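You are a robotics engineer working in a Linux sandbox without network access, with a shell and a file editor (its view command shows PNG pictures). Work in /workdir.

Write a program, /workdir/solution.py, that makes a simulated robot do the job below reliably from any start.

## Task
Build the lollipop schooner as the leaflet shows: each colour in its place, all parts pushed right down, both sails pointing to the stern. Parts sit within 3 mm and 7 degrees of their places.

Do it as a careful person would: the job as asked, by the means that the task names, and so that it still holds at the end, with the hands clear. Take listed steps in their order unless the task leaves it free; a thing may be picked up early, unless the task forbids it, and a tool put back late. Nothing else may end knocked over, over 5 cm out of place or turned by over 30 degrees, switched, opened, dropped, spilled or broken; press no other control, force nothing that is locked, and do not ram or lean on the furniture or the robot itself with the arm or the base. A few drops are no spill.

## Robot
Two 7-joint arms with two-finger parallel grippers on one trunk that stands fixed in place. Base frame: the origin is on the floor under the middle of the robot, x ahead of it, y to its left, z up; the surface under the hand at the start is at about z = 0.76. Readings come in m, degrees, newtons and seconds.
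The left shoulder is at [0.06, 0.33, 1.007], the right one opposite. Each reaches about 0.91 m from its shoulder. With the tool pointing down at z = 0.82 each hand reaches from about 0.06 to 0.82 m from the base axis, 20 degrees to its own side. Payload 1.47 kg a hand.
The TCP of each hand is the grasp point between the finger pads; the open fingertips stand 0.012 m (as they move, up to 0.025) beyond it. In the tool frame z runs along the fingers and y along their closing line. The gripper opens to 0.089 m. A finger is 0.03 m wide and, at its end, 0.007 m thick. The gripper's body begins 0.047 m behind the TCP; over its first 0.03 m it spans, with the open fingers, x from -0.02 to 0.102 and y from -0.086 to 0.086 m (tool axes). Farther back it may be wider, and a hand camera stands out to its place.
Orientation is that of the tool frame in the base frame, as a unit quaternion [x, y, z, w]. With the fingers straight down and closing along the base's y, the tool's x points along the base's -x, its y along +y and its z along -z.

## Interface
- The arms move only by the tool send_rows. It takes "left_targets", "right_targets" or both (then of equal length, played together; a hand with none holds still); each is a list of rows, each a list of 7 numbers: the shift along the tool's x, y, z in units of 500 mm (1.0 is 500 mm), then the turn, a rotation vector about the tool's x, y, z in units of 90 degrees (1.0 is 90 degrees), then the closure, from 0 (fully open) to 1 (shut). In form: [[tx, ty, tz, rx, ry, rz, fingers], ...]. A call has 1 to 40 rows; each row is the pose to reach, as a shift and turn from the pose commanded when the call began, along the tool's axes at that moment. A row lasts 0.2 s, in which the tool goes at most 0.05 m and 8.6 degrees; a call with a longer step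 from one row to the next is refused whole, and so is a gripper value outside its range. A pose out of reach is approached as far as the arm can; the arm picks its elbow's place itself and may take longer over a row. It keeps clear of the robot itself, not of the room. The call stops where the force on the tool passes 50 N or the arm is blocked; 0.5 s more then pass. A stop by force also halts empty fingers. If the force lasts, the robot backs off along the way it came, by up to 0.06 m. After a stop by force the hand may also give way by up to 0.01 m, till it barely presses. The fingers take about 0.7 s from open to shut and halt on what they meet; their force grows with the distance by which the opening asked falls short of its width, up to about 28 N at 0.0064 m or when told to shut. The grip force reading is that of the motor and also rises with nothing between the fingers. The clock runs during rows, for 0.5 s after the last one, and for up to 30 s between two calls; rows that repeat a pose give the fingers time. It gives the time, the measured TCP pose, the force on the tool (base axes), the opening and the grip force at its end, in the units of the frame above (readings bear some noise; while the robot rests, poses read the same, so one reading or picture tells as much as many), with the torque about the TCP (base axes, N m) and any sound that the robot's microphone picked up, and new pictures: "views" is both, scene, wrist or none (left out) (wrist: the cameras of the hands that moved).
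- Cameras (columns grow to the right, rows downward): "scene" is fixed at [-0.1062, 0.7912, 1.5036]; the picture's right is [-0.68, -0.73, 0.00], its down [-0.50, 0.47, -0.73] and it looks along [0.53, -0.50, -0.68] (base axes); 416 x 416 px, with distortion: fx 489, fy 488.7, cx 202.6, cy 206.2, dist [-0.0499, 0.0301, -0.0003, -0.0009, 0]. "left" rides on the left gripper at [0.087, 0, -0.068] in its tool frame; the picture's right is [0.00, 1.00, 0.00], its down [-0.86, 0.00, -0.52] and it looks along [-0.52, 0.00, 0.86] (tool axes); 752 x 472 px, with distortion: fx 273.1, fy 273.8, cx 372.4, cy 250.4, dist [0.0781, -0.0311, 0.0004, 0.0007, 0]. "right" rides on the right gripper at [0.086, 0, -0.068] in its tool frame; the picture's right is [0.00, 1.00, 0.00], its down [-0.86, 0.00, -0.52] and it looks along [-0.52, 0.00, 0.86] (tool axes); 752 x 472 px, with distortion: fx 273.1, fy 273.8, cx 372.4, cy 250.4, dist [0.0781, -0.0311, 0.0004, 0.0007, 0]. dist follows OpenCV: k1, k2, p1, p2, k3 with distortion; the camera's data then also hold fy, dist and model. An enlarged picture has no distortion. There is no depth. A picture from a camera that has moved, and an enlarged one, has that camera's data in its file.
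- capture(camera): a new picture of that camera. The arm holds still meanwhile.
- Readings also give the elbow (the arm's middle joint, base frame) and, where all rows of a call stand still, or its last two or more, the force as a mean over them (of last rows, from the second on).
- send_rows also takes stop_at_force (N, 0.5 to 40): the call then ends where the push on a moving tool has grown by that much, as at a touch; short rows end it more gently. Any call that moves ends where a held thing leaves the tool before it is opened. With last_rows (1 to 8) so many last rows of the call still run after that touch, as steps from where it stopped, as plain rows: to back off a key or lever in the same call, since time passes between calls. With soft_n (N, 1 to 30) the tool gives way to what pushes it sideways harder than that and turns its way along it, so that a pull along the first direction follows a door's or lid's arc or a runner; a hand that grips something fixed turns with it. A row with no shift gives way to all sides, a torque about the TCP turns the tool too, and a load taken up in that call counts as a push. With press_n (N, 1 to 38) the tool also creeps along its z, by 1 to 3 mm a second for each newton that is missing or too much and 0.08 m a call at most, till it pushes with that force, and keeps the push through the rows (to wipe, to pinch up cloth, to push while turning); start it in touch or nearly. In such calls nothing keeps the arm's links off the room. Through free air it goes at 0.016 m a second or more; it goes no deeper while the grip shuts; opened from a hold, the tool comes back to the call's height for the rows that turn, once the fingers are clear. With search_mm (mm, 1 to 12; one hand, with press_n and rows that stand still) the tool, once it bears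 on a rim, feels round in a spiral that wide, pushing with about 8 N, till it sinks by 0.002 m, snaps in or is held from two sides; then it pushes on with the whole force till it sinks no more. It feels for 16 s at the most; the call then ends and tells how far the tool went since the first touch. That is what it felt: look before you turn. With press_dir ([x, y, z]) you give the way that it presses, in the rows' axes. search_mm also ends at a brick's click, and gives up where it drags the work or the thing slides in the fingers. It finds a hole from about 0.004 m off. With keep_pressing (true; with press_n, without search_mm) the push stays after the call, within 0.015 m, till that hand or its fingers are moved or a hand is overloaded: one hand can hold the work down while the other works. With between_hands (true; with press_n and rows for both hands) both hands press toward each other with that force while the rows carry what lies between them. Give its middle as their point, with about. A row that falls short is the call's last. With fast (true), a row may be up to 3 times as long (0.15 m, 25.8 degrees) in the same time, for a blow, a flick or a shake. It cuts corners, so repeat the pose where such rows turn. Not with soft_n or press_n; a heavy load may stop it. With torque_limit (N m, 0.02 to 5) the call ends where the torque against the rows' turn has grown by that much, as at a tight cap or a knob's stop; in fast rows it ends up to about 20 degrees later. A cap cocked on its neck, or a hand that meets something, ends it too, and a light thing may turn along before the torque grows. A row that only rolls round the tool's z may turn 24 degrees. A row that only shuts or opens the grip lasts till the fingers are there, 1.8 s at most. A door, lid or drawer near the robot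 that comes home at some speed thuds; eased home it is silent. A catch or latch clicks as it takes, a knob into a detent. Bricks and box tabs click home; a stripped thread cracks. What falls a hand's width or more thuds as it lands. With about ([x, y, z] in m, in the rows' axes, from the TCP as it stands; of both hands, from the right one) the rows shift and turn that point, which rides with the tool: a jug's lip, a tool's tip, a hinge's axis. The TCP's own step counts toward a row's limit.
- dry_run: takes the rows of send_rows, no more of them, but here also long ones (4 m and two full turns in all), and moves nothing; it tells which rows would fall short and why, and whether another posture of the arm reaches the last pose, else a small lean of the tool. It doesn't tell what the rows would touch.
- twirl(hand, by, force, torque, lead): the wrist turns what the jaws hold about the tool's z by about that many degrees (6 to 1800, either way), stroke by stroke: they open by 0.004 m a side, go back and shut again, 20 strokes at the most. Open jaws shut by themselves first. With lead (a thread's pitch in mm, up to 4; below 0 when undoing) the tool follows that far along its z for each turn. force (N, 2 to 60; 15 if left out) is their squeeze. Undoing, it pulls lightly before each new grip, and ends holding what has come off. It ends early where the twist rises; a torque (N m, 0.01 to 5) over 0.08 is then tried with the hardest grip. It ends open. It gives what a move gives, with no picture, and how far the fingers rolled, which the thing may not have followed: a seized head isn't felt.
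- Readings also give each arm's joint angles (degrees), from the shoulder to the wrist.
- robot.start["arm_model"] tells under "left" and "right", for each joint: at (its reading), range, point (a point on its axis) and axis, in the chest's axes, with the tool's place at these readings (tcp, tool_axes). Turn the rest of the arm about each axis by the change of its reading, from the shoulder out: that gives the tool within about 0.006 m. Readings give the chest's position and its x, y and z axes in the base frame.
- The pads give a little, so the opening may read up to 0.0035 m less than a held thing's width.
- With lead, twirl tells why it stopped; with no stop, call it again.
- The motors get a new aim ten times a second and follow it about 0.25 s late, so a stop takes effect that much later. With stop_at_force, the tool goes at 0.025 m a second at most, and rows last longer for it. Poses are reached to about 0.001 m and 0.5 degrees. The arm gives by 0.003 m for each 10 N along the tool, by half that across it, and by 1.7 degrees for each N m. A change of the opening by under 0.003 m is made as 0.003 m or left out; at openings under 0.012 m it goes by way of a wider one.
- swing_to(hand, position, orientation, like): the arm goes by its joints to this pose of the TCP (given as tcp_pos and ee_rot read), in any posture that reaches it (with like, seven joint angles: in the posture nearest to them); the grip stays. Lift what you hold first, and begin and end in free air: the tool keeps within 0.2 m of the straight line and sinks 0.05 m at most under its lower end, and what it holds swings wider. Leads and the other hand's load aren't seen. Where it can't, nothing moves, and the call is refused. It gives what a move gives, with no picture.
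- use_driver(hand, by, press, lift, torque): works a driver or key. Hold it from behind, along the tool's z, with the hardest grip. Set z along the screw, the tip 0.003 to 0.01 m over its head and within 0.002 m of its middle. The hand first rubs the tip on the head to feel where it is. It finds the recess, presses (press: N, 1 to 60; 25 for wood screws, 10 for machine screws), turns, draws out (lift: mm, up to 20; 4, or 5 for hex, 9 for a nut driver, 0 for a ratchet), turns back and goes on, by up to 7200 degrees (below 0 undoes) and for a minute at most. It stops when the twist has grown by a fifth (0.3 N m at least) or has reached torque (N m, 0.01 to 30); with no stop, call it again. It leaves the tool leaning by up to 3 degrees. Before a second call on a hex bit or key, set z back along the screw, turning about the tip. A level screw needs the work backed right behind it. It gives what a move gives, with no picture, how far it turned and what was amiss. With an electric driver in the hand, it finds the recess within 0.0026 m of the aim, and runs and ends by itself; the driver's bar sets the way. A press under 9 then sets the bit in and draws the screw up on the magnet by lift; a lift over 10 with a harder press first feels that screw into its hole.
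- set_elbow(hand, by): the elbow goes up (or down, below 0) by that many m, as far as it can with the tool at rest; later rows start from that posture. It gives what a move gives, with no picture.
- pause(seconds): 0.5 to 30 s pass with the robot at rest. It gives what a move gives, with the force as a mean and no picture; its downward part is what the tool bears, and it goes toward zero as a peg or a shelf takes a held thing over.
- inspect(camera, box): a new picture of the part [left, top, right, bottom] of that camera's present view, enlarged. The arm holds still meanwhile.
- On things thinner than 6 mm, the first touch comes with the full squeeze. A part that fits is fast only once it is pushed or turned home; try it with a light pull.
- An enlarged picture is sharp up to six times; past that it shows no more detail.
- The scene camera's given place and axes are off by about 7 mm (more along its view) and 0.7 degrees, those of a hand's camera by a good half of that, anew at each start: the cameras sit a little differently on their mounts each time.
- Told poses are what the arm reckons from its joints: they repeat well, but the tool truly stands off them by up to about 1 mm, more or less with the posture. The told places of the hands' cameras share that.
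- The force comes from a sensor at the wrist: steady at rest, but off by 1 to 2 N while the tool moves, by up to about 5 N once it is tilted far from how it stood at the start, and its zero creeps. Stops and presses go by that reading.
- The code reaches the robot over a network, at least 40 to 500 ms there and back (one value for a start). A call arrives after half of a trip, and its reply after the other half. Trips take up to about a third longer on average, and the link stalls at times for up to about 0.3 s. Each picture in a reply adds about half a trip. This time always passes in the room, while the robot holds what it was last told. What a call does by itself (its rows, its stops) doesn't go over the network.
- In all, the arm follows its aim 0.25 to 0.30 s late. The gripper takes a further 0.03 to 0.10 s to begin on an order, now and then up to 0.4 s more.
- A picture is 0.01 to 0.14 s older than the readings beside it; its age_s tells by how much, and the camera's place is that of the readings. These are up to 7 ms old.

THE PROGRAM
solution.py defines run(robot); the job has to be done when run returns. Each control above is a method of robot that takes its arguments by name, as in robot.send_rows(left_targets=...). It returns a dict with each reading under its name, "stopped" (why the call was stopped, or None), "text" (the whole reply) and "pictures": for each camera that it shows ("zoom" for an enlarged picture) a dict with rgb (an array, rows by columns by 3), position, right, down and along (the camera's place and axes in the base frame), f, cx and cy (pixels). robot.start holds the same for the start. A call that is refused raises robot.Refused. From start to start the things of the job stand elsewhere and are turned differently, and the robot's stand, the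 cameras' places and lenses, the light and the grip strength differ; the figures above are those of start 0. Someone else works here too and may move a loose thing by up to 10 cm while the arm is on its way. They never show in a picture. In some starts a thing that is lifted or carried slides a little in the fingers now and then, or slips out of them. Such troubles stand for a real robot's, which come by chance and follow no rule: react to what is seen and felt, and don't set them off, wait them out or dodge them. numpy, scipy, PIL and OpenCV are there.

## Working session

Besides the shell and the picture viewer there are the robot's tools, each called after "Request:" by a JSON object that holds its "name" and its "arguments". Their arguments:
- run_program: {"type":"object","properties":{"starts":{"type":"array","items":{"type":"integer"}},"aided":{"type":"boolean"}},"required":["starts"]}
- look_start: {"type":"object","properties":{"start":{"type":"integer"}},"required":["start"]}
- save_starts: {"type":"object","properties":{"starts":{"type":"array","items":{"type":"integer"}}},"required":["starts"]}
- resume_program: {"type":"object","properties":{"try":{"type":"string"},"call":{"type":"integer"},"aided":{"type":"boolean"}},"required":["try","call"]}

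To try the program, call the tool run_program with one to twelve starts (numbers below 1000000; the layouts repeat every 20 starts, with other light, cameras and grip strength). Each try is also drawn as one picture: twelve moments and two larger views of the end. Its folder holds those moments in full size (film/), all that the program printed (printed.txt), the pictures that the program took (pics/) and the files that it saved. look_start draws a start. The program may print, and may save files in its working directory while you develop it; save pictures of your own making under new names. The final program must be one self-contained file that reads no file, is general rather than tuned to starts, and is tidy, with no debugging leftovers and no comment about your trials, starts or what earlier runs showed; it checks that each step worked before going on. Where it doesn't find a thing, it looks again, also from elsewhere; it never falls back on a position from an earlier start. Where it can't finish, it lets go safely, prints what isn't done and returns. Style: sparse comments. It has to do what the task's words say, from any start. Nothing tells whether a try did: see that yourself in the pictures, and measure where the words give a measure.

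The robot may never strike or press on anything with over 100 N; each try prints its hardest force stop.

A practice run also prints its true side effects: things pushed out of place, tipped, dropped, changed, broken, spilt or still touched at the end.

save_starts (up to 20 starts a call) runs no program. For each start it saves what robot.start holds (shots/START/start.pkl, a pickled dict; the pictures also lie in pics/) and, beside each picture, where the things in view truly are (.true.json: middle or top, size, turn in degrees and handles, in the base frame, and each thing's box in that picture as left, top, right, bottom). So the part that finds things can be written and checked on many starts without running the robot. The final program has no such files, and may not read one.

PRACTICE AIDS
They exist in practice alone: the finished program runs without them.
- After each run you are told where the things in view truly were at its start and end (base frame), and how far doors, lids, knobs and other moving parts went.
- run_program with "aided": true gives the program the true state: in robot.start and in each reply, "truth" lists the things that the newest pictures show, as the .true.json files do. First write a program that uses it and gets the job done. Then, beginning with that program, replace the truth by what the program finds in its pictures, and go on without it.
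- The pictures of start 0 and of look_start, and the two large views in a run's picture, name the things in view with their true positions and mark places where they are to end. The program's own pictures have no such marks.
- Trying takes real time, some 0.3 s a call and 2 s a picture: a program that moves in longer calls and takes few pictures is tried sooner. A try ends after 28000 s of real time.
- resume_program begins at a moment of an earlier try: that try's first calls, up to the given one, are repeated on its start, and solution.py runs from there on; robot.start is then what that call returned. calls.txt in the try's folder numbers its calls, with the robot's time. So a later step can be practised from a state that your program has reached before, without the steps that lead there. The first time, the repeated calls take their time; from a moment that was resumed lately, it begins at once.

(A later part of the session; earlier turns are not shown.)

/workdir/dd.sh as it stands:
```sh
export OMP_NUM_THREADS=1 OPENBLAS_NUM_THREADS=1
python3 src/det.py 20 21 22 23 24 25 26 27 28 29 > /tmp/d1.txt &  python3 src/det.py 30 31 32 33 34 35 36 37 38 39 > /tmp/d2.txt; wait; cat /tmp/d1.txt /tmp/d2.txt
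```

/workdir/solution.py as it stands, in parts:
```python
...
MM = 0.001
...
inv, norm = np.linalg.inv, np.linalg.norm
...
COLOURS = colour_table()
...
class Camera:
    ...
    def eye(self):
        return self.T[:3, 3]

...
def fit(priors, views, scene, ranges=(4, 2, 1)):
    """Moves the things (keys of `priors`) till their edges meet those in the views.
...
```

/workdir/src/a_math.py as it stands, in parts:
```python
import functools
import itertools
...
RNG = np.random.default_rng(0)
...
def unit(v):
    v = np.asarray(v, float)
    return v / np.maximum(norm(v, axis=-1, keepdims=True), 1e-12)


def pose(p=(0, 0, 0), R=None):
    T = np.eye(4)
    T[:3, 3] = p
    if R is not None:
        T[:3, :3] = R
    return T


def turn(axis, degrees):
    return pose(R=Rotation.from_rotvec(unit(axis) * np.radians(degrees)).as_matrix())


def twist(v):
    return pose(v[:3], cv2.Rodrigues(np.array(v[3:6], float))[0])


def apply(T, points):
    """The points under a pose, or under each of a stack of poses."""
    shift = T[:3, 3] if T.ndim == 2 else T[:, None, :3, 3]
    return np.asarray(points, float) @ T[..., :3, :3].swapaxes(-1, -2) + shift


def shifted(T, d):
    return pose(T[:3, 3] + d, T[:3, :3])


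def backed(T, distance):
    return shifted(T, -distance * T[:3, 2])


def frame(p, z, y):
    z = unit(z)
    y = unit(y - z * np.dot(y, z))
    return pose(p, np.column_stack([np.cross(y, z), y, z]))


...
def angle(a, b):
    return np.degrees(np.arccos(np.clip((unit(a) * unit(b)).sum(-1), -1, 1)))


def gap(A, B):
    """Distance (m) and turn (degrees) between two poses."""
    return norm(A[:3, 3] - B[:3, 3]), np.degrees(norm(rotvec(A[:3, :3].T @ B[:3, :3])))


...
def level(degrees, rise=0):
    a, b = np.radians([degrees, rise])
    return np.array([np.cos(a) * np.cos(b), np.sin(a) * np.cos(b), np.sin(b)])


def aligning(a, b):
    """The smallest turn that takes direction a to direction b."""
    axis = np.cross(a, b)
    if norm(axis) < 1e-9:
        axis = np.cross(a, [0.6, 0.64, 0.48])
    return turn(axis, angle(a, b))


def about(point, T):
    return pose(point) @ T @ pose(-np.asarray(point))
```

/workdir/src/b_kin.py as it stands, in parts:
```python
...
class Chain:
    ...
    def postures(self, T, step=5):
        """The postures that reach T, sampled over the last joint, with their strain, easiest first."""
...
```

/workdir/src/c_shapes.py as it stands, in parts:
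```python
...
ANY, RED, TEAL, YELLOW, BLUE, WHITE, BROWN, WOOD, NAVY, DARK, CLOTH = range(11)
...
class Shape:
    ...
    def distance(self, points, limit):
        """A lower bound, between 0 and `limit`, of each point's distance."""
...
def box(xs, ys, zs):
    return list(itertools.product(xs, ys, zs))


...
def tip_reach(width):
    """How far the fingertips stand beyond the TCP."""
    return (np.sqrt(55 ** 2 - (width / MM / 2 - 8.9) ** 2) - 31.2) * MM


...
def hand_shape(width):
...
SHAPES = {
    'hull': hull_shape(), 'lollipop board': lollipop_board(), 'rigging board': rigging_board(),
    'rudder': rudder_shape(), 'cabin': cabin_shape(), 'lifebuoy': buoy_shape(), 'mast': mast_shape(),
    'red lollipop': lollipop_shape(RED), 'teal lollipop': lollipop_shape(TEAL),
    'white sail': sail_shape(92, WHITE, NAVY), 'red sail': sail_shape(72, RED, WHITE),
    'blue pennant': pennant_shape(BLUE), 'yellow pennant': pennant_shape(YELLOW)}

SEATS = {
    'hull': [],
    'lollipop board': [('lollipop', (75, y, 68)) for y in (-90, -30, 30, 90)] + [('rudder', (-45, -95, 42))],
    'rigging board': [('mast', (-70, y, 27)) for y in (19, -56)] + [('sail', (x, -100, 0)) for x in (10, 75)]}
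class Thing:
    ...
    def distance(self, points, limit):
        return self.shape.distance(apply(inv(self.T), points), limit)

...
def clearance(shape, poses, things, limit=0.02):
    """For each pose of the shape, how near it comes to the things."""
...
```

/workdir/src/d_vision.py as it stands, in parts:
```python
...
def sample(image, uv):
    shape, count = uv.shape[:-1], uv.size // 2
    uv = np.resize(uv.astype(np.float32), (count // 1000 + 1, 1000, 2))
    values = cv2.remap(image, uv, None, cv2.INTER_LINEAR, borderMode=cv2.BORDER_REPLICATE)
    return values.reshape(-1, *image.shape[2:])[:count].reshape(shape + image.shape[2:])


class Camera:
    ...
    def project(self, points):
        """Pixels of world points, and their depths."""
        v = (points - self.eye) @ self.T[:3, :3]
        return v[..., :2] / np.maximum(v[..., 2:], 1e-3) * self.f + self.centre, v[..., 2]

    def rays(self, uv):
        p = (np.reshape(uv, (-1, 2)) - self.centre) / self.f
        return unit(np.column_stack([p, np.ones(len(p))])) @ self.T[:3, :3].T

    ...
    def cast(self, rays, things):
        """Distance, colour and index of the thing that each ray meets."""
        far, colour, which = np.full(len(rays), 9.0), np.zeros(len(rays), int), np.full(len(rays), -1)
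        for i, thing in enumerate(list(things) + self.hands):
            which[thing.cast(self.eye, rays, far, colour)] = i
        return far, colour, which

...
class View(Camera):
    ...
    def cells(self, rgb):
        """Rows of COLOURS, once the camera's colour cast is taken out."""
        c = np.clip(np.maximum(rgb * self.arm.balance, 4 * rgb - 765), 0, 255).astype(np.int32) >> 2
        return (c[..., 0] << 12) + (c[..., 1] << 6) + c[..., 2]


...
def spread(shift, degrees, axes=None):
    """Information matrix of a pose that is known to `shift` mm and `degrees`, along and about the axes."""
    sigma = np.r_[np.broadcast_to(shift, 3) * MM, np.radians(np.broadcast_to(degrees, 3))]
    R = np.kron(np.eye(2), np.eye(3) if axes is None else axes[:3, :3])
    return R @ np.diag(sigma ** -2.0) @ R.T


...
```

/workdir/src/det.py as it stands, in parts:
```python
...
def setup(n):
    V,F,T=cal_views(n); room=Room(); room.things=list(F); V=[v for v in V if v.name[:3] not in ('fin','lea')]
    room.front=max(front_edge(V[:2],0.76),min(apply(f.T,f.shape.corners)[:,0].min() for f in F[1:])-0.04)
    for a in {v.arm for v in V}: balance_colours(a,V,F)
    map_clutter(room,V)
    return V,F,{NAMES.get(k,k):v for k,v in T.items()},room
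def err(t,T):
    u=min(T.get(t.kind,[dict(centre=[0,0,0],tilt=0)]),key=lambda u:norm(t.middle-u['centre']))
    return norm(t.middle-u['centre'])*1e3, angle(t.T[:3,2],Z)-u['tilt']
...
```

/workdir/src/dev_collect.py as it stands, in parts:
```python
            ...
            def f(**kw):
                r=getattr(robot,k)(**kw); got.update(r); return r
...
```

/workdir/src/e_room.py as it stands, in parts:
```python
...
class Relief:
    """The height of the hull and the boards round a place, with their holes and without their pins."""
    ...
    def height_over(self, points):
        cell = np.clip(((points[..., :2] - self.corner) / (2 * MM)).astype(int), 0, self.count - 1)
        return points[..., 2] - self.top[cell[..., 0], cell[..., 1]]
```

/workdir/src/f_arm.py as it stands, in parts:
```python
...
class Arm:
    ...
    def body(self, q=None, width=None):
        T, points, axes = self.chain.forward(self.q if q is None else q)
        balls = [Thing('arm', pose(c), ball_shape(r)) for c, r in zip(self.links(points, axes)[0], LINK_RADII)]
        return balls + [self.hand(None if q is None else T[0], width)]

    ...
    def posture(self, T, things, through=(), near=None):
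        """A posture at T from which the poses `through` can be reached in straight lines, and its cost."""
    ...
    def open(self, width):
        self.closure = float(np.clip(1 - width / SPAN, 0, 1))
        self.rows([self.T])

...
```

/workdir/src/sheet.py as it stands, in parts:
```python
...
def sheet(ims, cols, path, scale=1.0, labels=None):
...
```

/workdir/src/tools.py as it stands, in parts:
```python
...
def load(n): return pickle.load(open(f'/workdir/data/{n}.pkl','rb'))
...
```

```bash
cd /workdir; export OMP_NUM_THREADS=1 OPENBLAS_NUM_THREADS=1; cat > src/h_search.py <<'E'


# ---------------------------------------------------------------- finding parts

KEY_COLOURS = {'rudder': RED, 'cabin': BROWN, 'lifebuoy': RED, 'mast': BROWN, 'red lollipop': RED, 'teal lollipop': TEAL,
               'white sail': WHITE, 'red sail': RED, 'blue pennant': BLUE, 'yellow pennant': YELLOW}
MATCH = 2.8
WAYS = np.array([level(137.5 * k, np.degrees(np.arcsin(k / 75 - 0.993))) for k in range(150)])


class Evidence:
    """What a view says for or against each colour, over and above the things known so far."""

    def __init__(self, view, room, things, corners):
        self.view = view
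        uv, depth = view.project(corners)
        low, high = np.clip([uv.min(0), uv.max(0)], [[0, 0], [8, 8]], [view.size - 9, view.size - 1])
        step = max(1.0, 0.5 * MM * view.f[0] / max(depth.mean(), 0.05))
        self.shape = ((high - low)[::-1] / step / 2).astype(int).clip(2) * 2
        self.per_mm = view.f[0] * MM / max(depth.mean(), 0.05) / step
        uv = low + step * np.indices(self.shape)[::-1].transpose(1, 2, 0)
        self.K = np.vstack([np.column_stack([np.diag(view.f), view.centre - low]) / step + 0.5 * np.outer([1, 1], Z), Z])
        self.chance = COLOURS[view.cells(sample(cv2.GaussianBlur(view.rgb, (0, 0), 0.4 * step), uv))]
        self.rays = view.rays(uv[::2, ::2] + step / 2)
        self.far = (room.table - view.eye[2]) / np.minimum(self.rays[:, 2], -1e-3)
        spot = view.eye + self.rays * self.far[:, None]
        self.colour = np.where((room.depth(spot) > -0.004) | (spot[:, 0] < room.front), ANY, CLOTH)
        self.add(list(things) + view.hands)

    def add(self, things):
        def spread_out(values):
            return values.reshape(self.shape // 2).repeat(2, 0).repeat(2, 1)

        for thing in things:
            thing.cast(self.view.eye, self.rays, self.far, self.colour)
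        self.depth = spread_out(self.far * (self.rays @ self.view.T[:3, 2])).astype(np.float32)
        colour = spread_out(self.colour)
        self.expected = np.where(colour == ANY, 0.4, np.take_along_axis(self.chance, colour[..., None], 2)[..., 0])

    def maps(self, colours, blur, size):
        """Evidence for each colour; patches wider than `size` don't count."""
        maps, window = [], np.ones((int(size / MM * self.per_mm) | 1,) * 2, np.uint8)
        for colour in colours:
            chance = np.ascontiguousarray(self.chance[..., colour])
            wide = cv2.morphologyEx(cv2.blur(cv2.dilate(chance, None), (5, 5)), cv2.MORPH_OPEN, window)
            ratio = (0.03 + 0.95 * chance) / (0.06 + 0.95 * np.maximum(self.expected, wide))
            maps.append(cv2.GaussianBlur(np.log(ratio), (0, 0), blur * self.per_mm))
        return np.array(maps, np.float32)

    def read(self, maps, layers, poses, points):
        """The maps' values at the points under each pose, and whether they are seen."""
        M = (self.K @ (inv(self.view.T) @ poses)[:, :3]).astype(np.float32)
        x, y, z = (M[:, :, :3] @ points.T.astype(np.float32) + M[:, :, 3:]).transpose(1, 0, 2)
        z = np.maximum(z, 0.01)
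        x, y = x / z, y / z
        seen = (x >= 0) & (y >= 0) & (x < self.shape[1]) & (y < self.shape[0])
        pixel = (y.astype(np.int32) * self.shape[1] + x.astype(np.int32)) * seen
        seen &= z < self.depth.ravel()[pixel] + 2 * MM
        return maps.ravel()[pixel + layers * self.depth.size] * seen, seen


@functools.cache
class Model:
    """What the search needs to know of a kind of part: spots on its surface, and how it tends to lie."""

    def __init__(self, kind):
        self.shape = shape = SHAPES[kind]
        skin = RNG.permutation(shape.skin[shape.skin[:, 6] != ANY])
        self.area, skin = len(skin) * (shape.grain / MM) ** 2, skin[:400]
        gaps, order = np.ones(len(skin)), []
        for _ in skin:
            order.append(gaps.argmax())
            gaps = np.minimum(gaps, norm((skin - skin[order[-1]])[:, :6] * np.repeat([1, 2 * MM], 3), axis=1))
        self.skin = skin = skin[order]
        self.bare = np.empty((len(WAYS), len(skin)), np.float32)
        for k, way in enumerate(WAYS):
            far = norm(skin[:, :3] - way, axis=1) - 1.5 * MM
            self.bare[k] = ~shape.cast(way, unit(skin[:, :3] - way), far, np.zeros(len(skin), int))
        self.centre = np.average([p.middle for p in shape.pieces], 0, [p.hull.volume for p in shape.pieces])
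        planes = ConvexHull(shape.corners - self.centre).equations
        anyhow = Rotation.random(1000, 1)
        downs = anyhow.apply(Z)
        for _ in range(30):
            downs = planes[(downs @ planes[:, :3].T / planes[:, 3]).argmin(1), :3]
        downs[::3] = -Z
        self.downs = np.unique(downs[:45].round(2), axis=0)
        resting = Rotation.from_matrix([aligning(down, -Z)[:3, :3] for down in downs])
        resting = Rotation.from_rotvec(RNG.uniform(0, 2 * np.pi, (1000, 1)) * Z) * resting
        leaning = Rotation.from_rotvec(RNG.normal(0, 0.25, (1000, 3))) * resting
        self.turns = Rotation.concatenate([resting, resting, leaning, anyhow[:500]]).as_matrix()
        self.rim = shape.corners[np.unique((shape.corners @ WAYS[::2].T).argmax(0))]


class Search:
    """Looks for parts round a place, by trying poses against the colours in several views."""

    def __init__(self, room, views, centre, radius, known):
        self.room, self.views, self.known = room, views, list(known)
        self.low = np.r_[centre[:2] - radius, room.table]
        self.high = np.r_[centre[:2] + radius, room.table + 0.12]
        corners = np.array(box(*zip(self.low - [0.04, 0.04, 0], self.high + [0.04, 0.04, 0.1])))
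        self.evidence = [Evidence(view, room, known, corners) for view in views]
        self.base = Relief(room, known, centre, radius + 0.1)

    def scorer(self, kind, blur, count):
        """A function that gives, for poses, the evidence (summed over square millimetres) and the area seen."""
        model = Model(kind)
        skin = model.skin[:count]
        colours, layers = np.unique(skin[:, 6].astype(int), return_inverse=True)
        maps = [e.maps(colours, blur, 1.3 * model.shape.radius) + 0.3 * blur for e in self.evidence]

        def score(poses):
            total, visible = np.zeros(len(poses)), np.zeros(len(poses))
            for e, m in zip(self.evidence, maps):
                way = np.einsum('nij,ni->nj', poses[:, :3, :3], unit(e.view.eye - apply(poses, [model.centre])[:, 0]))
                facing = np.maximum(way @ skin[:, 3:6].T, 0).astype(np.float32) * model.bare[(way @ WAYS.T).argmax(1), :count]
                values, seen = e.read(m, layers, poses, skin[:, :3])
                total += (facing * values).sum(1)
                visible += (facing * seen).sum(1)
            return total * model.area / len(skin), visible * model.area / len(skin)

        return score

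    def strangeness(self, kind, poses):
        """A penalty for poses that are sunk, afloat, unsteady or out of place."""
        model = Model(kind)
        over = self.base.height_over(apply(poses, model.rim)).min(1) / MM
        off = np.maximum(self.room.depth(poses[:, :3, 3]), self.room.front - poses[:, 0, 3])
        steady = (-poses[:, 2, :3] @ model.downs.T).max(1)
        return model.area * len(self.views) * (
            np.clip(-over - 2, 0, 10) / 8 + np.clip(over - 3, 0, 20) / 100 + np.clip(off / 0.05 - 0.4, 0, 1)
            + np.minimum(0.1 * np.sqrt(np.abs(1 - steady)), 0.04) + 0.02 * (poses[:, 2, 2] < 0.9))

    def guesses(self, kind, count):
        model, colour = Model(kind), KEY_COLOURS[kind]
        cell = 0.006 if self.high[0] - self.low[0] > 0.25 else 0.004
        voxels = np.mgrid[tuple(slice(a + 0.004, b, cell) for a, b in zip(self.low, self.high))].reshape(3, -1).T
        heat = sum(e.read(e.maps([colour], 1.5, 1.3 * model.shape.radius), 0, np.eye(4)[None], voxels)[0][0] for e in self.evidence)
        odds = np.maximum(heat - 0.4 * max(heat.max(), 0), 0).astype(float) ** 3 + 1e-12
        spots = voxels[RNG.choice(len(voxels), count, p=odds / odds.sum())]
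        anchors = RNG.choice(model.skin[model.skin[:, 6] == colour], count)
        poses = np.tile(np.eye(4), (count, 1, 1))
        poses[:, :3, :3] = RNG.choice(model.turns, count)
        poses[:, :3, 3] = spots - np.einsum('nij,nj->ni', poses[:, :3, :3], anchors[:, :3] - 2 * MM * anchors[:, 3:6])
        poses[:, 2, 3] -= self.base.height_over(apply(poses, model.rim)).min(1) * (RNG.random(count) < 0.8)
        seats = [t.T @ pose(np.array(p) * MM) @ turn(Z, a) for t in self.known for name, p in SEATS.get(t.kind, [])
                 if name in kind for a in range(0, 360, 10)]
        return np.concatenate([poses, np.reshape(seats, (-1, 4, 4))])

    def best(self, kind, poses):
        """Improves the most promising poses step by step; gives the one that fits best as a thing."""
        model = Model(kind)
        centre, radius = model.centre, model.shape.radius
        probes = centre + radius * np.eye(4, 3)[2 * model.shape.round:]
        for blur, count, stages in ((2, 60, [(160, 3), (90, 2.2)]), (1, 150, [(50, 1.8), (30, 1.3), (16, 1)]),
                                    (0.5, 400, [(10, 0.7), (8, 0.4), (6, 0)])):
            score = self.scorer(kind, blur, count)
            for keep, size in stages:
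                total = score(poses)[0] - self.strangeness(kind, poses)
                order = np.argsort(-total)[:40 * keep]
                marks, chosen, free = apply(poses[order], probes), [], np.ones(len(order), bool)
                while free.any() and len(chosen) < keep:
                    chosen.append(free.argmax())
                    free &= norm(marks - marks[chosen[-1]], axis=2).max(1) > (0.09 - 0.02 * size) * radius ** 0.5
                tries = 30 if size else 1
                poses, total = poses[order[chosen]].repeat(tries, 0), total[order[chosen]]
                steps = RNG.normal(size=(len(poses), 6)) * size * MM * RNG.uniform(0.3, 1.3, (len(poses), 1))
                steps[::tries] = steps[1::2, 2:5] = 0
                arms = poses[:, :3, :3] @ centre
                poses[:, :3, :3] = Rotation.from_rotvec(steps[:, 3:] / (0.4 * radius)).as_matrix() @ poses[:, :3, :3]
                poses[:, :3, 3] += steps[:, :3] + arms - poses[:, :3, :3] @ centre
        things = [Thing(kind, T) for T in poses[total >= total[0] - 0.3 * abs(total[0])]]
        for thing in things:
            fit({thing: spread(2, 8)}, self.views, self.known, (3, 2, 1.5), steady=True)
        poses = np.array([thing.T for thing in things])
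        for thing, total, visible, penalty in zip(things, *score(poses), self.strangeness(kind, poses)):
            thing.quality = (total - 0.2 * visible) / MATCH / max(visible, 0.3 * model.area)
            thing.score = max(total - 0.2 * visible - penalty, 0.1 * total) * thing.support ** 3
        return max(things, key=lambda t: t.score)

    def find(self, kinds, hints=()):
        """As many of the listed parts as the views show."""
        missing, found, misses = list(kinds), [], []
        while missing:
            options = []
            for kind in sorted(set(missing)):
                former = [t.T for t in hints if t.kind == kind]
                options.append(self.best(kind, np.concatenate([self.guesses(kind, 8000), np.reshape(former, (-1, 4, 4))])))
            options.sort(key=lambda t: -t.score)
            hints, taken = list(hints) + options, []
            for thing in options:
                if thing.quality < 0.2 or thing.support < 0.55:
                    misses.append(thing.kind)
                    if misses.count(thing.kind) > 2 and not taken:
                        missing = [kind for kind in missing if kind != thing.kind]
                elif all(clearance(thing.shape, thing.T[None], [t])[0] > 0.006 for t in taken):
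                    taken.append(thing)
                    missing.remove(thing.kind)
            for e in self.evidence:
                e.add(taken)
            found += taken
            self.known += taken
        return found
E
bash dd.sh
```

```text
20 16
21 13
22 12
23 13
24 res 31/7(1,1) 14
25 14
26 14
27 13
28 12
29 rel 31/8(0,0) 14
30 rur 66/6(2,3) 18
31 12
32 14
33 MISSING ['blue pennant'] 16
34 15
35 14
36 yep 32/9(0,4) 13
37 14
38 cac 21/8(2,-1) yep 28/8(1,3) 12
39 14
```

```bash
cd /workdir; export OMP_NUM_THREADS=1 OPENBLAS_NUM_THREADS=1; cat > /tmp/p.py <<'E'
exec(open('/workdir/src/det.py').read().split("if __name__")[0])
ims=[]
for n,kind,pre in ((33,'blue pennant','rig'),(38,'cabin','lol'),(30,'rudder','lol'),(24,'red sail','rig')):
    V,F,T,room=setup(n); W=[v for v in V if v.name[:3]==pre]
    tr=[Thing(k,P) for k,P in pickle.load(open(f'/workdir/data/true{n}.pkl','rb'))]
    t=[x for x in tr if x.kind==kind][0]
    S=Search(room,W,F[1+(pre=='rig')].T[:3,3],0.25,F)
    print(n,S.scorer(t.kind,0.5,400)(np.array([t.T]))); b=S.best(kind,S.guesses(kind,8000)); print(err(b,T),b.support,b.quality)
    for v in W:
        uv=v.project(t.middle)[0]; r=v.rgb.clip(0,255).astype('uint8')
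        c=cv2.getRectSubPix(r,(90,90),tuple(map(float,uv))); ch=COLOURS[v.cells(c.astype('float32'))]
        ims+=[cv2.resize(c,None,fx=2,fy=2),cv2.resize((ch[...,[KEY_COLOURS[kind],WOOD,CLOTH]]*255).astype('uint8'),None,fx=2,fy=2)]
sheet(ims,8,'/workdir/v/a.jpg')
E
python3 /tmp/p.py
```

```text
33 (array([1810.64]), array([1465.76]))
(np.float64(325.3320897834086), np.float64(86.82934024069003)) 0.34973442737947574 0.19225880213867486
38 (array([6293.15]), array([9118.42]))
(np.float64(1.7704688157807915), np.float64(-0.7099153694704015)) 0.7621150034335775 0.21969374559719193
30 (array([8132.87]), array([4754.88]))
(np.float64(1.4687884104176703), np.float64(1.0501677054736405)) 0.5334075489362364 0.5556073386925701
24 (array([3939.69]), array([2658.36]))
(np.float64(0.8702294717270714), np.float64(0.353036852757161)) 0.7341715892403157 0.3720672834487188
```

View /workdir/v/a.jpg

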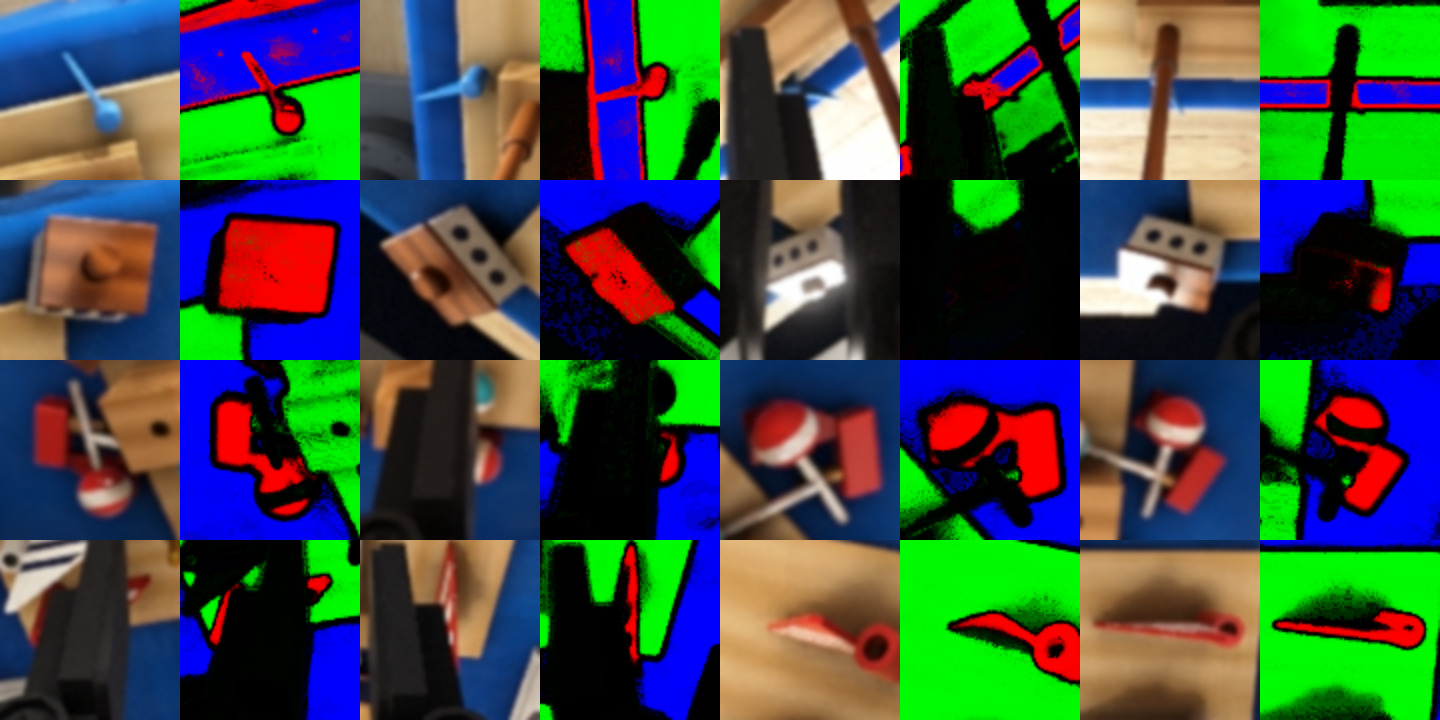

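```bash
cd /workdir; export OMP_NUM_THREADS=1 OPENBLAS_NUM_THREADS=1; python3 - <<'E'
s=open('src/h_search.py').read()
s=s.replace("""        self.chance = COLOURS[view.cells(sample(cv2.GaussianBlur(view.rgb, (0, 0), 0.4 * step), uv))]
""","""        rgb = sample(cv2.GaussianBlur(view.rgb, (0, 0), 0.4 * step), uv)
        self.chance, self.glare = COLOURS[view.cells(rgb)], rgb.min(2) > 215
""")
s=s.replace("maps.append(cv2.GaussianBlur(np.log(ratio), (0, 0)","maps.append(cv2.GaussianBlur(np.log(np.maximum(ratio, 0.7 * self.glare)), (0, 0)")
s=s.replace("""        odds = np.maximum(heat""","""        for thing in (t for t in self.rejected if t.kind == kind and t.support < 0.45):
            heat[norm(voxels - thing.middle, axis=1) < 0.06] = 0
        odds = np.maximum(heat""")
s=s.replace("self.room, self.views, self.known = room, views, list(known)","self.room, self.views, self.known, self.rejected = room, views, list(known), []")
s=s.replace("missing, found, misses = list(kinds), [], []","missing, found = list(kinds), []")
s=s.replace("""                    misses.append(thing.kind)
                    if misses.count(thing.kind) > 2 and not taken:""","""                    self.rejected.append(thing)
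                    if sum(t.kind == thing.kind for t in self.rejected) > 3 and not taken:""")
s=s.replace("thing.quality < 0.2 or thing.support < 0.55","thing.quality < 0.15 or thing.support < 0.5 or thing.quality + thing.support < 0.85")
s=s.replace("hints, taken = list(hints) + options, []","hints, taken = list(hints) + [t for t in options if t.support > 0.45], []")
open('src/h_search.py','w').write(s)

s=open('src/e_room.py').read()
print(s[-900:])
E
cat > src/i_plan.py <<'E'


# ---------------------------------------------------------------- choosing how to hold a part

# Closing direction, width, a point between the pads (mm), and a cost.
PATCHES = {
    'rudder': [(Y, 14, (x, 0, 8), 0) for x in (-16, -6, 4)]
    + [(Y, 6, (-29, 0, -28), 0.8), (X, 38, (-6, 0, 8), 0.4), (X, 24, (-29, 0, -30), 0.3)],
    'cabin': [(Y, 42, (0, 0, 24), 0), (X, 54, (0, 0, 24), 0.3)] + [(level(a), 15, (0, 0, 30), 1) for a in (0, 45, 90, 135)],
    'lifebuoy': [(level(a), 40, (0, 0, 6), 0) for a in range(0, 90, 15)] + [(Z, 12, (15, 0, 6), 1.5)],
    'mast': [(Y, 10, (0, 0, z), 0) for z in (135, 100, 70)] + [(Y, 16, (0, 0, 28), 0)],
    'lollipop': [(Y, 4, (0, 0, z), 0) for z in (-20, -24, -29, -35, -43, -53)],
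    'sail': [(Y, 3.4, (x, 0, z), 0) for x, z in ((-26, 62), (-26, 42), (-26, 22))]
    + [(Y, 18, (0, 0, z), 0) for z in (38, 15)] + [(Z, 50, (2, 0, 25), 1.5)],
    'pennant': [(level(a), 14, (0, 0, 11), abs(a - 90) / 100) for a in (60, 90, 120)]
    + [(Y, 2, (-20, 0, 10.5), 1), (Z, 21, (0, 0, 10.5), 1)]}
GAPE, BALL_GAPE, STANDOFF, TIP_ROOM = 11 * MM, 32 * MM, 0.055, 1.8 * MM

Pinches = collections.namedtuple('Pinches', 'tools widths costs families')
Choice = collections.namedtuple('Choice', 'cost arm width tool poses')


def symmetries(kind):
    """The turns that leave the part looking the same."""
    count = 24 if SHAPES[kind].round else {'cabin': 2, 'lifebuoy': 4}.get(kind, 1)
    turns = [turn(Z, 360 * k / count) for k in range(count)]
    return np.array(turns + [T @ about(SHAPES[kind].middle, turn(X, 180)) for T in turns if kind == 'lifebuoy'])


def nearest_like(kind, goal, T):
    """The pose that is as good as `goal` and turned least from T."""
    if SHAPES[kind].round:
        return frame(goal[:3, 3], goal[:3, 2], T[:3, 1])
    return min(goal @ symmetries(kind), key=lambda G: gap(G, T)[1])


@functools.cache
def pinches_of(kind):
    """Tool poses, in the part's frame, at which the pads get a good hold on it."""
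    shape, rows = SHAPES[kind], []
    surface = np.vstack([shape.skin[:, :3], shape.cloud])
    grid = MM * np.mgrid[-30:31, 0:1, -30:31].reshape(3, -1).T
    spots = MM * np.array(box((-11, -6, 0, 6, 11), (0,), (3, 5, 8, 12, 17)))
    margin = (2.5 if 'lollipop' in kind else 1.5) * MM
    for number, (closing, width, anchor, cost) in enumerate(PATCHES[kind.split()[-1]]):
        base, width = frame(np.array(anchor) * MM, X if closing[2] else -Z, closing), width * MM
        sides = [shape.distance(apply(base, grid + s * Y * width / 2), 0.01) for s in (-1, 1)]
        patch, proud = grid[np.max(sides, 0) < 0.35 * MM], apply(inv(base), surface)
        proud = proud[np.abs(np.abs(proud[:, 1]) - width / 2 - 0.0117) < 0.011]
        for degrees in range(0, 181 if shape.round else 360, 15):
            R = turn(Y, degrees)
            inner, outer = (points @ R[:3, :3] - spots[:, None] for points in (patch, proud))
            clash = ((np.abs(outer[..., 0]) < 0.0155 + margin) & (outer[..., 2] < margin)).any(1)
            covered = (np.abs(inner[..., 0]) < 0.0135) & (np.abs(inner[..., 2] + 0.02) < 0.018)
            for spot, points, ok in zip(spots[~clash], inner[~clash], covered[~clash]):
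                size = norm(points[ok].std(0)) / MM if ok.any() else 0
                for flip in (0, 180) if size > 2.3 else ():
                    tool = base @ R @ pose(spot - tip_reach(width) * Z) @ turn(Z, flip)
                    rows.append((tool, width, cost + 8 / size ** 2 + 12 * abs(spot[0]) + 1.5 * MM / spot[2],
                                 1000 * number + 2 * degrees + (flip > 0)))
    tools, widths, costs, families = map(np.array, zip(*rows))
    return Pinches(tools, widths, costs, np.unique(families, return_inverse=True)[1])


def pinch_of(arm):
    return Pinches(inv(arm.grip)[None], np.array([arm.pinch]), np.zeros(1), np.zeros(1, int))


def moved(poses, shifts):
    poses = poses.copy()
    poses[..., :3, 3] += shifts
    return poses


def fingertips(width):
    return np.array(box((-0.0155, 0.0155), (-width / 2 - 0.007, width / 2 + 0.007), (tip_reach(width),)))


class Site:
    """A pose at which a hand is to take or leave a part, and what each pinch would cost there.

    The part comes or goes over a vertical stretch `lift`. It may be let go up to `slack` too high.
    """

    def __init__(self, arms, part, T, pinches, lift, slack=None):
        self.arms, self.room, self.pinches, self.lift = arms, arms[0].room, pinches, lift
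        self.things = [t for t in self.room.things if t is not part]
        self.part, self.leaving = Thing(part.kind, T), slack is not None
        self.poses = poses = T @ symmetries(part.kind) @ pinches.tools[:, None]
        tilt = angle(poses[..., :3, 2], -Z)
        cost = np.where(tilt < 100, (tilt / 65) ** 2, np.inf)
        relief = Relief(self.room, self.things, T[:3, 3], 0.26)
        for width in np.unique(pinches.widths):
            k = np.isfinite(cost) & (pinches.widths == width)[:, None]
            tips = np.vstack([fingertips(width), fingertips(self.gape(width))])
            short = np.maximum(0, TIP_ROOM - relief.height_over(apply(poses[k], tips)).min(1))
            cost[k] += np.where(short > (slack or 0), np.inf, 60 * short)
            poses[k] = moved(poses[k], short[:, None] * Z)
        self.rough = np.array([cost] * len(arms))
        k = np.isfinite(cost)
        _, firsts, groups = np.unique(np.round(poses[k][:, :3, :3] * 20 + 0.123), axis=0, return_index=True, return_inverse=True)
        for rough, arm in zip(self.rough, arms):
            rough[k] += np.array([0.4 * arm.chain.postures(P, 10)[1].min(initial=np.inf) for P in poses[k][firsts]])[groups.ravel()]
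        self.extra = np.full(cost.shape, np.nan)
        self.doubt = np.zeros((pinches.families.max() + 1, cost.shape[1]))

    def gape(self, width):
        return BALL_GAPE if self.leaving and 'lollipop' in self.part.kind else max(width + GAPE, 0.014)

    def costs(self):
        return self.rough + np.where(np.isnan(self.extra), self.doubt[self.pinches.families], self.extra)

    def crowding(self, poses, width, margin=1.5 * MM):
        """What it costs that the hand comes near other things, shut and lifting or open and backing off."""
        shut, wide = hand_shape(round(width, 4)), hand_shape(round(self.gape(width), 4))
        stages = [(shut, share * self.lift * Z, 1 + share) for share in (0, 0.3, 0.6, 1)]
        stages += [(wide, -share * STANDOFF * poses[:, :3, 2], 1 + 3 * share) for share in (0, 0.35, 0.7, 1)]
        room = np.full(len(poses), 0.008)
        for shape, shifts, need in stages:
            k = room >= margin
            P = moved(poses, shifts)[k]
            room[k] = np.minimum(room[k], self.room.clearance(shape, P, self.things, 0.008 * need) / need)
        k = room >= margin
        room[k] *= clearance(wide, poses[k], [self.part], 0.002) > 0.001
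        return np.where(room >= margin, 0.003 / np.maximum(room, margin) - 0.375, np.inf)

    def check(self, i, j):
        new = np.isnan(self.extra[i, j])
        for width in np.unique(self.pinches.widths[i[new]]):
            k = new & (self.pinches.widths[i] == width)
            self.extra[i[k], j[k]] = extra = self.crowding(self.poses[i[k], j[k]], width)
            np.add.at(self.doubt, (self.pinches.families[i[k]], j[k]), np.where(np.isinf(extra), 0.3, 0.15))
        return self.extra[i, j]

    def approach(self, arm, T, near=None):
        """A posture from which the arm can do its straight moves round the tool pose T."""
        stops = [backed(T, STANDOFF), T, shifted(T, self.lift * Z)]
        first, *others = stops[::-1] if self.leaving else stops
        return arm.posture(first, self.things, others, near)[0]


def choose(pinches, sites, wanted=25, rounds=16):
    """Ways to serve all the sites with one pinch, cheapest first."""
    arms, found = sites[0].arms, []
    spent = np.zeros((len(arms), len(pinches.costs)))
    for turn_ in range(rounds):
        costs = [site.costs() for site in sites]
        total = spent + pinches.costs + sum(c.min(2) for c in costs) - RNG.gumbel(0, 0.2, spent.shape)
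        order = np.argsort(total, axis=None)[:60]
        a, i = np.unravel_index(order[np.isfinite(total.flat[order])], total.shape)
        if not len(i) or (len(found) >= wanted and turn_ > 2):
            break
        variants = [c[a, i].argmin(1) for c in costs]
        total = pinches.costs[i] + sum(site.rough[a, i, j] + site.check(i, j) for site, j in zip(sites, variants))
        for k in np.flatnonzero(np.isfinite(total)):
            spent[a[k], i[k]] = np.inf
            found.append(Choice(total[k], arms[a[k]], pinches.widths[i[k]], pinches.tools[i[k]],
                                [site.poses[i[k], j[k]] for site, j in zip(sites, variants)]))
    return sorted(found, key=lambda choice: choice.cost)


def reachable(choice, sites):
    return all(site.approach(choice.arm, T) is not None for site, T in zip(sites, choice.poses))


def handover_room(tools, width, held, held_width):
    """How near the taking hand, at each of the tool poses, comes to the giving one."""
    wide, giver = hand_shape(round(max(width + GAPE, 0.014), 4)), Thing('hand', held, hand_shape(round(held_width, 4)))
    opened = [Thing('hand', backed(held, d), hand_shape(round(max(held_width + GAPE, 0.014), 4))) for d in (0, 0.02)]
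    room = clearance(wide, tools, [giver], 0.008)
    for shape, shift, things in ((hand_shape(round(width, 4)), 0, opened), (wide, 0.02, [giver]), (wide, STANDOFF, [giver])):
        k = room > 0
        room[k] = np.minimum(room[k], clearance(shape, moved(tools[k], -shift * tools[k, :3, 2]), things, 0.008))
    return room


def takers_for(kind, held, held_width, choices):
    """The choices, in all their symmetric forms, that leave room for a hand with tool pose `held` on the same part."""
    found = []
    for width in {c.width for c in choices}:
        options = [c._replace(tool=S @ c.tool) for c in choices if c.width == width for S in symmetries(kind)]
        options = [c for c in options if angle(c.tool[:3, 2], held[:3, 2]) > 55]
        options = [options[k] for k in RNG.permutation(len(options))[:400]]
        room = handover_room(np.reshape([c.tool for c in options], (-1, 4, 4)), width, held, held_width)
        found += [c._replace(cost=c.cost + 0.006 / r + (angle(c.tool[:3, 2], held[:3, 2]) / 100 - 1) ** 2)
                  for c, r in zip(options, room) if r > 3.5 * MM]
    return sorted(found, key=lambda choice: choice.cost)


def meeting(giver, part, held, tool):
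    """Postures in which one arm holds the part out and the other stands ready to take it."""
    taker, room = giver.other, giver.room
    things = [t for t in room.things if t is not part]
    a, b = held[:3, 2], tool[:3, 2]
    middle = frame((held[:3, 3] + tool[:3, 3]) / 2, a + b - 0.05 * (held[:3, 0] + tool[:3, 0]), a - b)
    across = unit(taker.chain.shoulder - giver.chain.shoulder)
    options = []
    for _ in range(150):
        spot = np.array([max(room.front + RNG.uniform(0.09, 0.2), 0.36), RNG.uniform(-0.2, 0.3), room.table + RNG.uniform(0.12, 0.33)])
        T = frame(spot, -Z, across) @ twist(np.r_[0, 0, 0, RNG.normal(0, [0.3, 0.4, 0.5])]) @ inv(middle)
        cost = sum(arm.chain.postures(T @ G, 10)[1].min(initial=np.inf) for arm, G in ((giver, held), (taker, tool)))
        options.append((cost + 8 * spot[2], T))
    for cost, T in sorted((o for o in options if np.isfinite(o[0])), key=lambda o: o[0])[:25]:
        stops = [[T @ G, backed(T @ G, STANDOFF)] for G in (held, tool)]
        if min(room.clearance(hand_shape(0.04), np.concatenate(stops), things, 0.03).min(),
               room.clearance(part.shape, T[None], things, 0.03)[0]) < 0.025:
            continue
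        give = giver.posture(stops[0][0], things, stops[0][1:], giver.q)[0]
        if give is not None:
            take = taker.posture(stops[1][1], things + giver.body(give)[:-1], stops[1][:1], taker.q)[0]
            if take is not None:
                return give, take
    return None
E
sed -i 's/^import functools/import collections\nimport functools/' src/a_math.py
cat > src/plan0.py <<'E'
exec(open('/workdir/src/det.py').read().split("if __name__")[0]); exec(open('/workdir/src/mock.py').read())
for k in list(SHAPES)[3:]:
    t0=time.time(); p=pinches_of(k); print(k,len(p.costs),p.families.max(),p.costs.min().round(2),np.unique(p.widths*1e3,return_counts=True),round(time.time()-t0,2))
E
python3 src/plan0.py; bash dd.sh
```

```text
       eye, z = np.r_[centre[:2], 8.0], np.full((self.count,) * 2, room.table)
        rays = unit(np.dstack([self.corner + 2 * MM * (np.indices(z.shape).transpose(1, 2, 0) + 0.5), z]) - eye).reshape(-1, 3)
        far, colour = (room.table - eye[2]) / rays[:, 2], np.zeros(len(rays), int)
        for thing in (t for t in things if t.kind in SEATS):
            thing.cast(eye, rays, far, colour)
        top = cv2.morphologyEx((eye[2] + far * rays[:, 2]).reshape(z.shape), cv2.MORPH_OPEN, np.ones((7, 7)))
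        holes = cv2.dilate((colour == DARK).reshape(z.shape).astype(np.uint8), np.ones((3, 3)))
        self.top = np.maximum(cv2.erode(top, np.ones((2, 2))) - 0.025 * holes, room.table)

    def height_over(self, points):
        cell = np.clip(((points[..., :2] - self.corner) / (2 * MM)).astype(int), 0, self.count - 1)
        return points[..., 2] - self.top[cell[..., 0], cell[..., 1]]

rudder 4966 253 0.16 (array([ 6., 14., 24., 38.]), array([ 814, 3600,  328,  224])) 0.27
cabin 2352 95 0.14 (array([42., 54.]), array([1176, 1176])) 0.2
lifebuoy 7512 335 1.01 (array([12., 40.]), array([1200, 6312])) 0.34
mast 2160 95 0.14 (array([10., 16.]), array([1510,  650])) 0.11
red lollipop 1682 107 0.15 (array([4.]), array([1682])) 0.13
teal lollipop 1682 107 0.15 (array([4.]), array([1682])) 0.14
white sail 4208 235 0.14 (array([ 3.4, 18. , 50. ]), array([1522, 2400,  286])) 0.29
red sail 4208 235 0.14 (array([ 3.4, 18. , 50. ]), array([1522, 2400,  286])) 0.28
blue pennant 3248 197 0.32 (array([ 2., 14., 21.]), array([ 288, 1760, 1200])) 0.15
yellow pennant 3248 197 0.32 (array([ 2., 14., 21.]), array([ 288, 1760, 1200])) 0.15
20 16
21 13
22 12
23 14
24 blp 57/8(1,6) res 30/7(1,1) 14
25 13
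26 13
27 14
28 17
29 14
30 lil 70/7(1,139) rur 64/6(2,3) 18
31 13
32 blp 30/7(1,2) 14
33 16
34 14
35 rur 82/6(1,-0) 16
36 yep 31/9(0,5) 14
37 14
38 cac 29/8(2,-1) yep 29/8(1,2) 13
39 13
```

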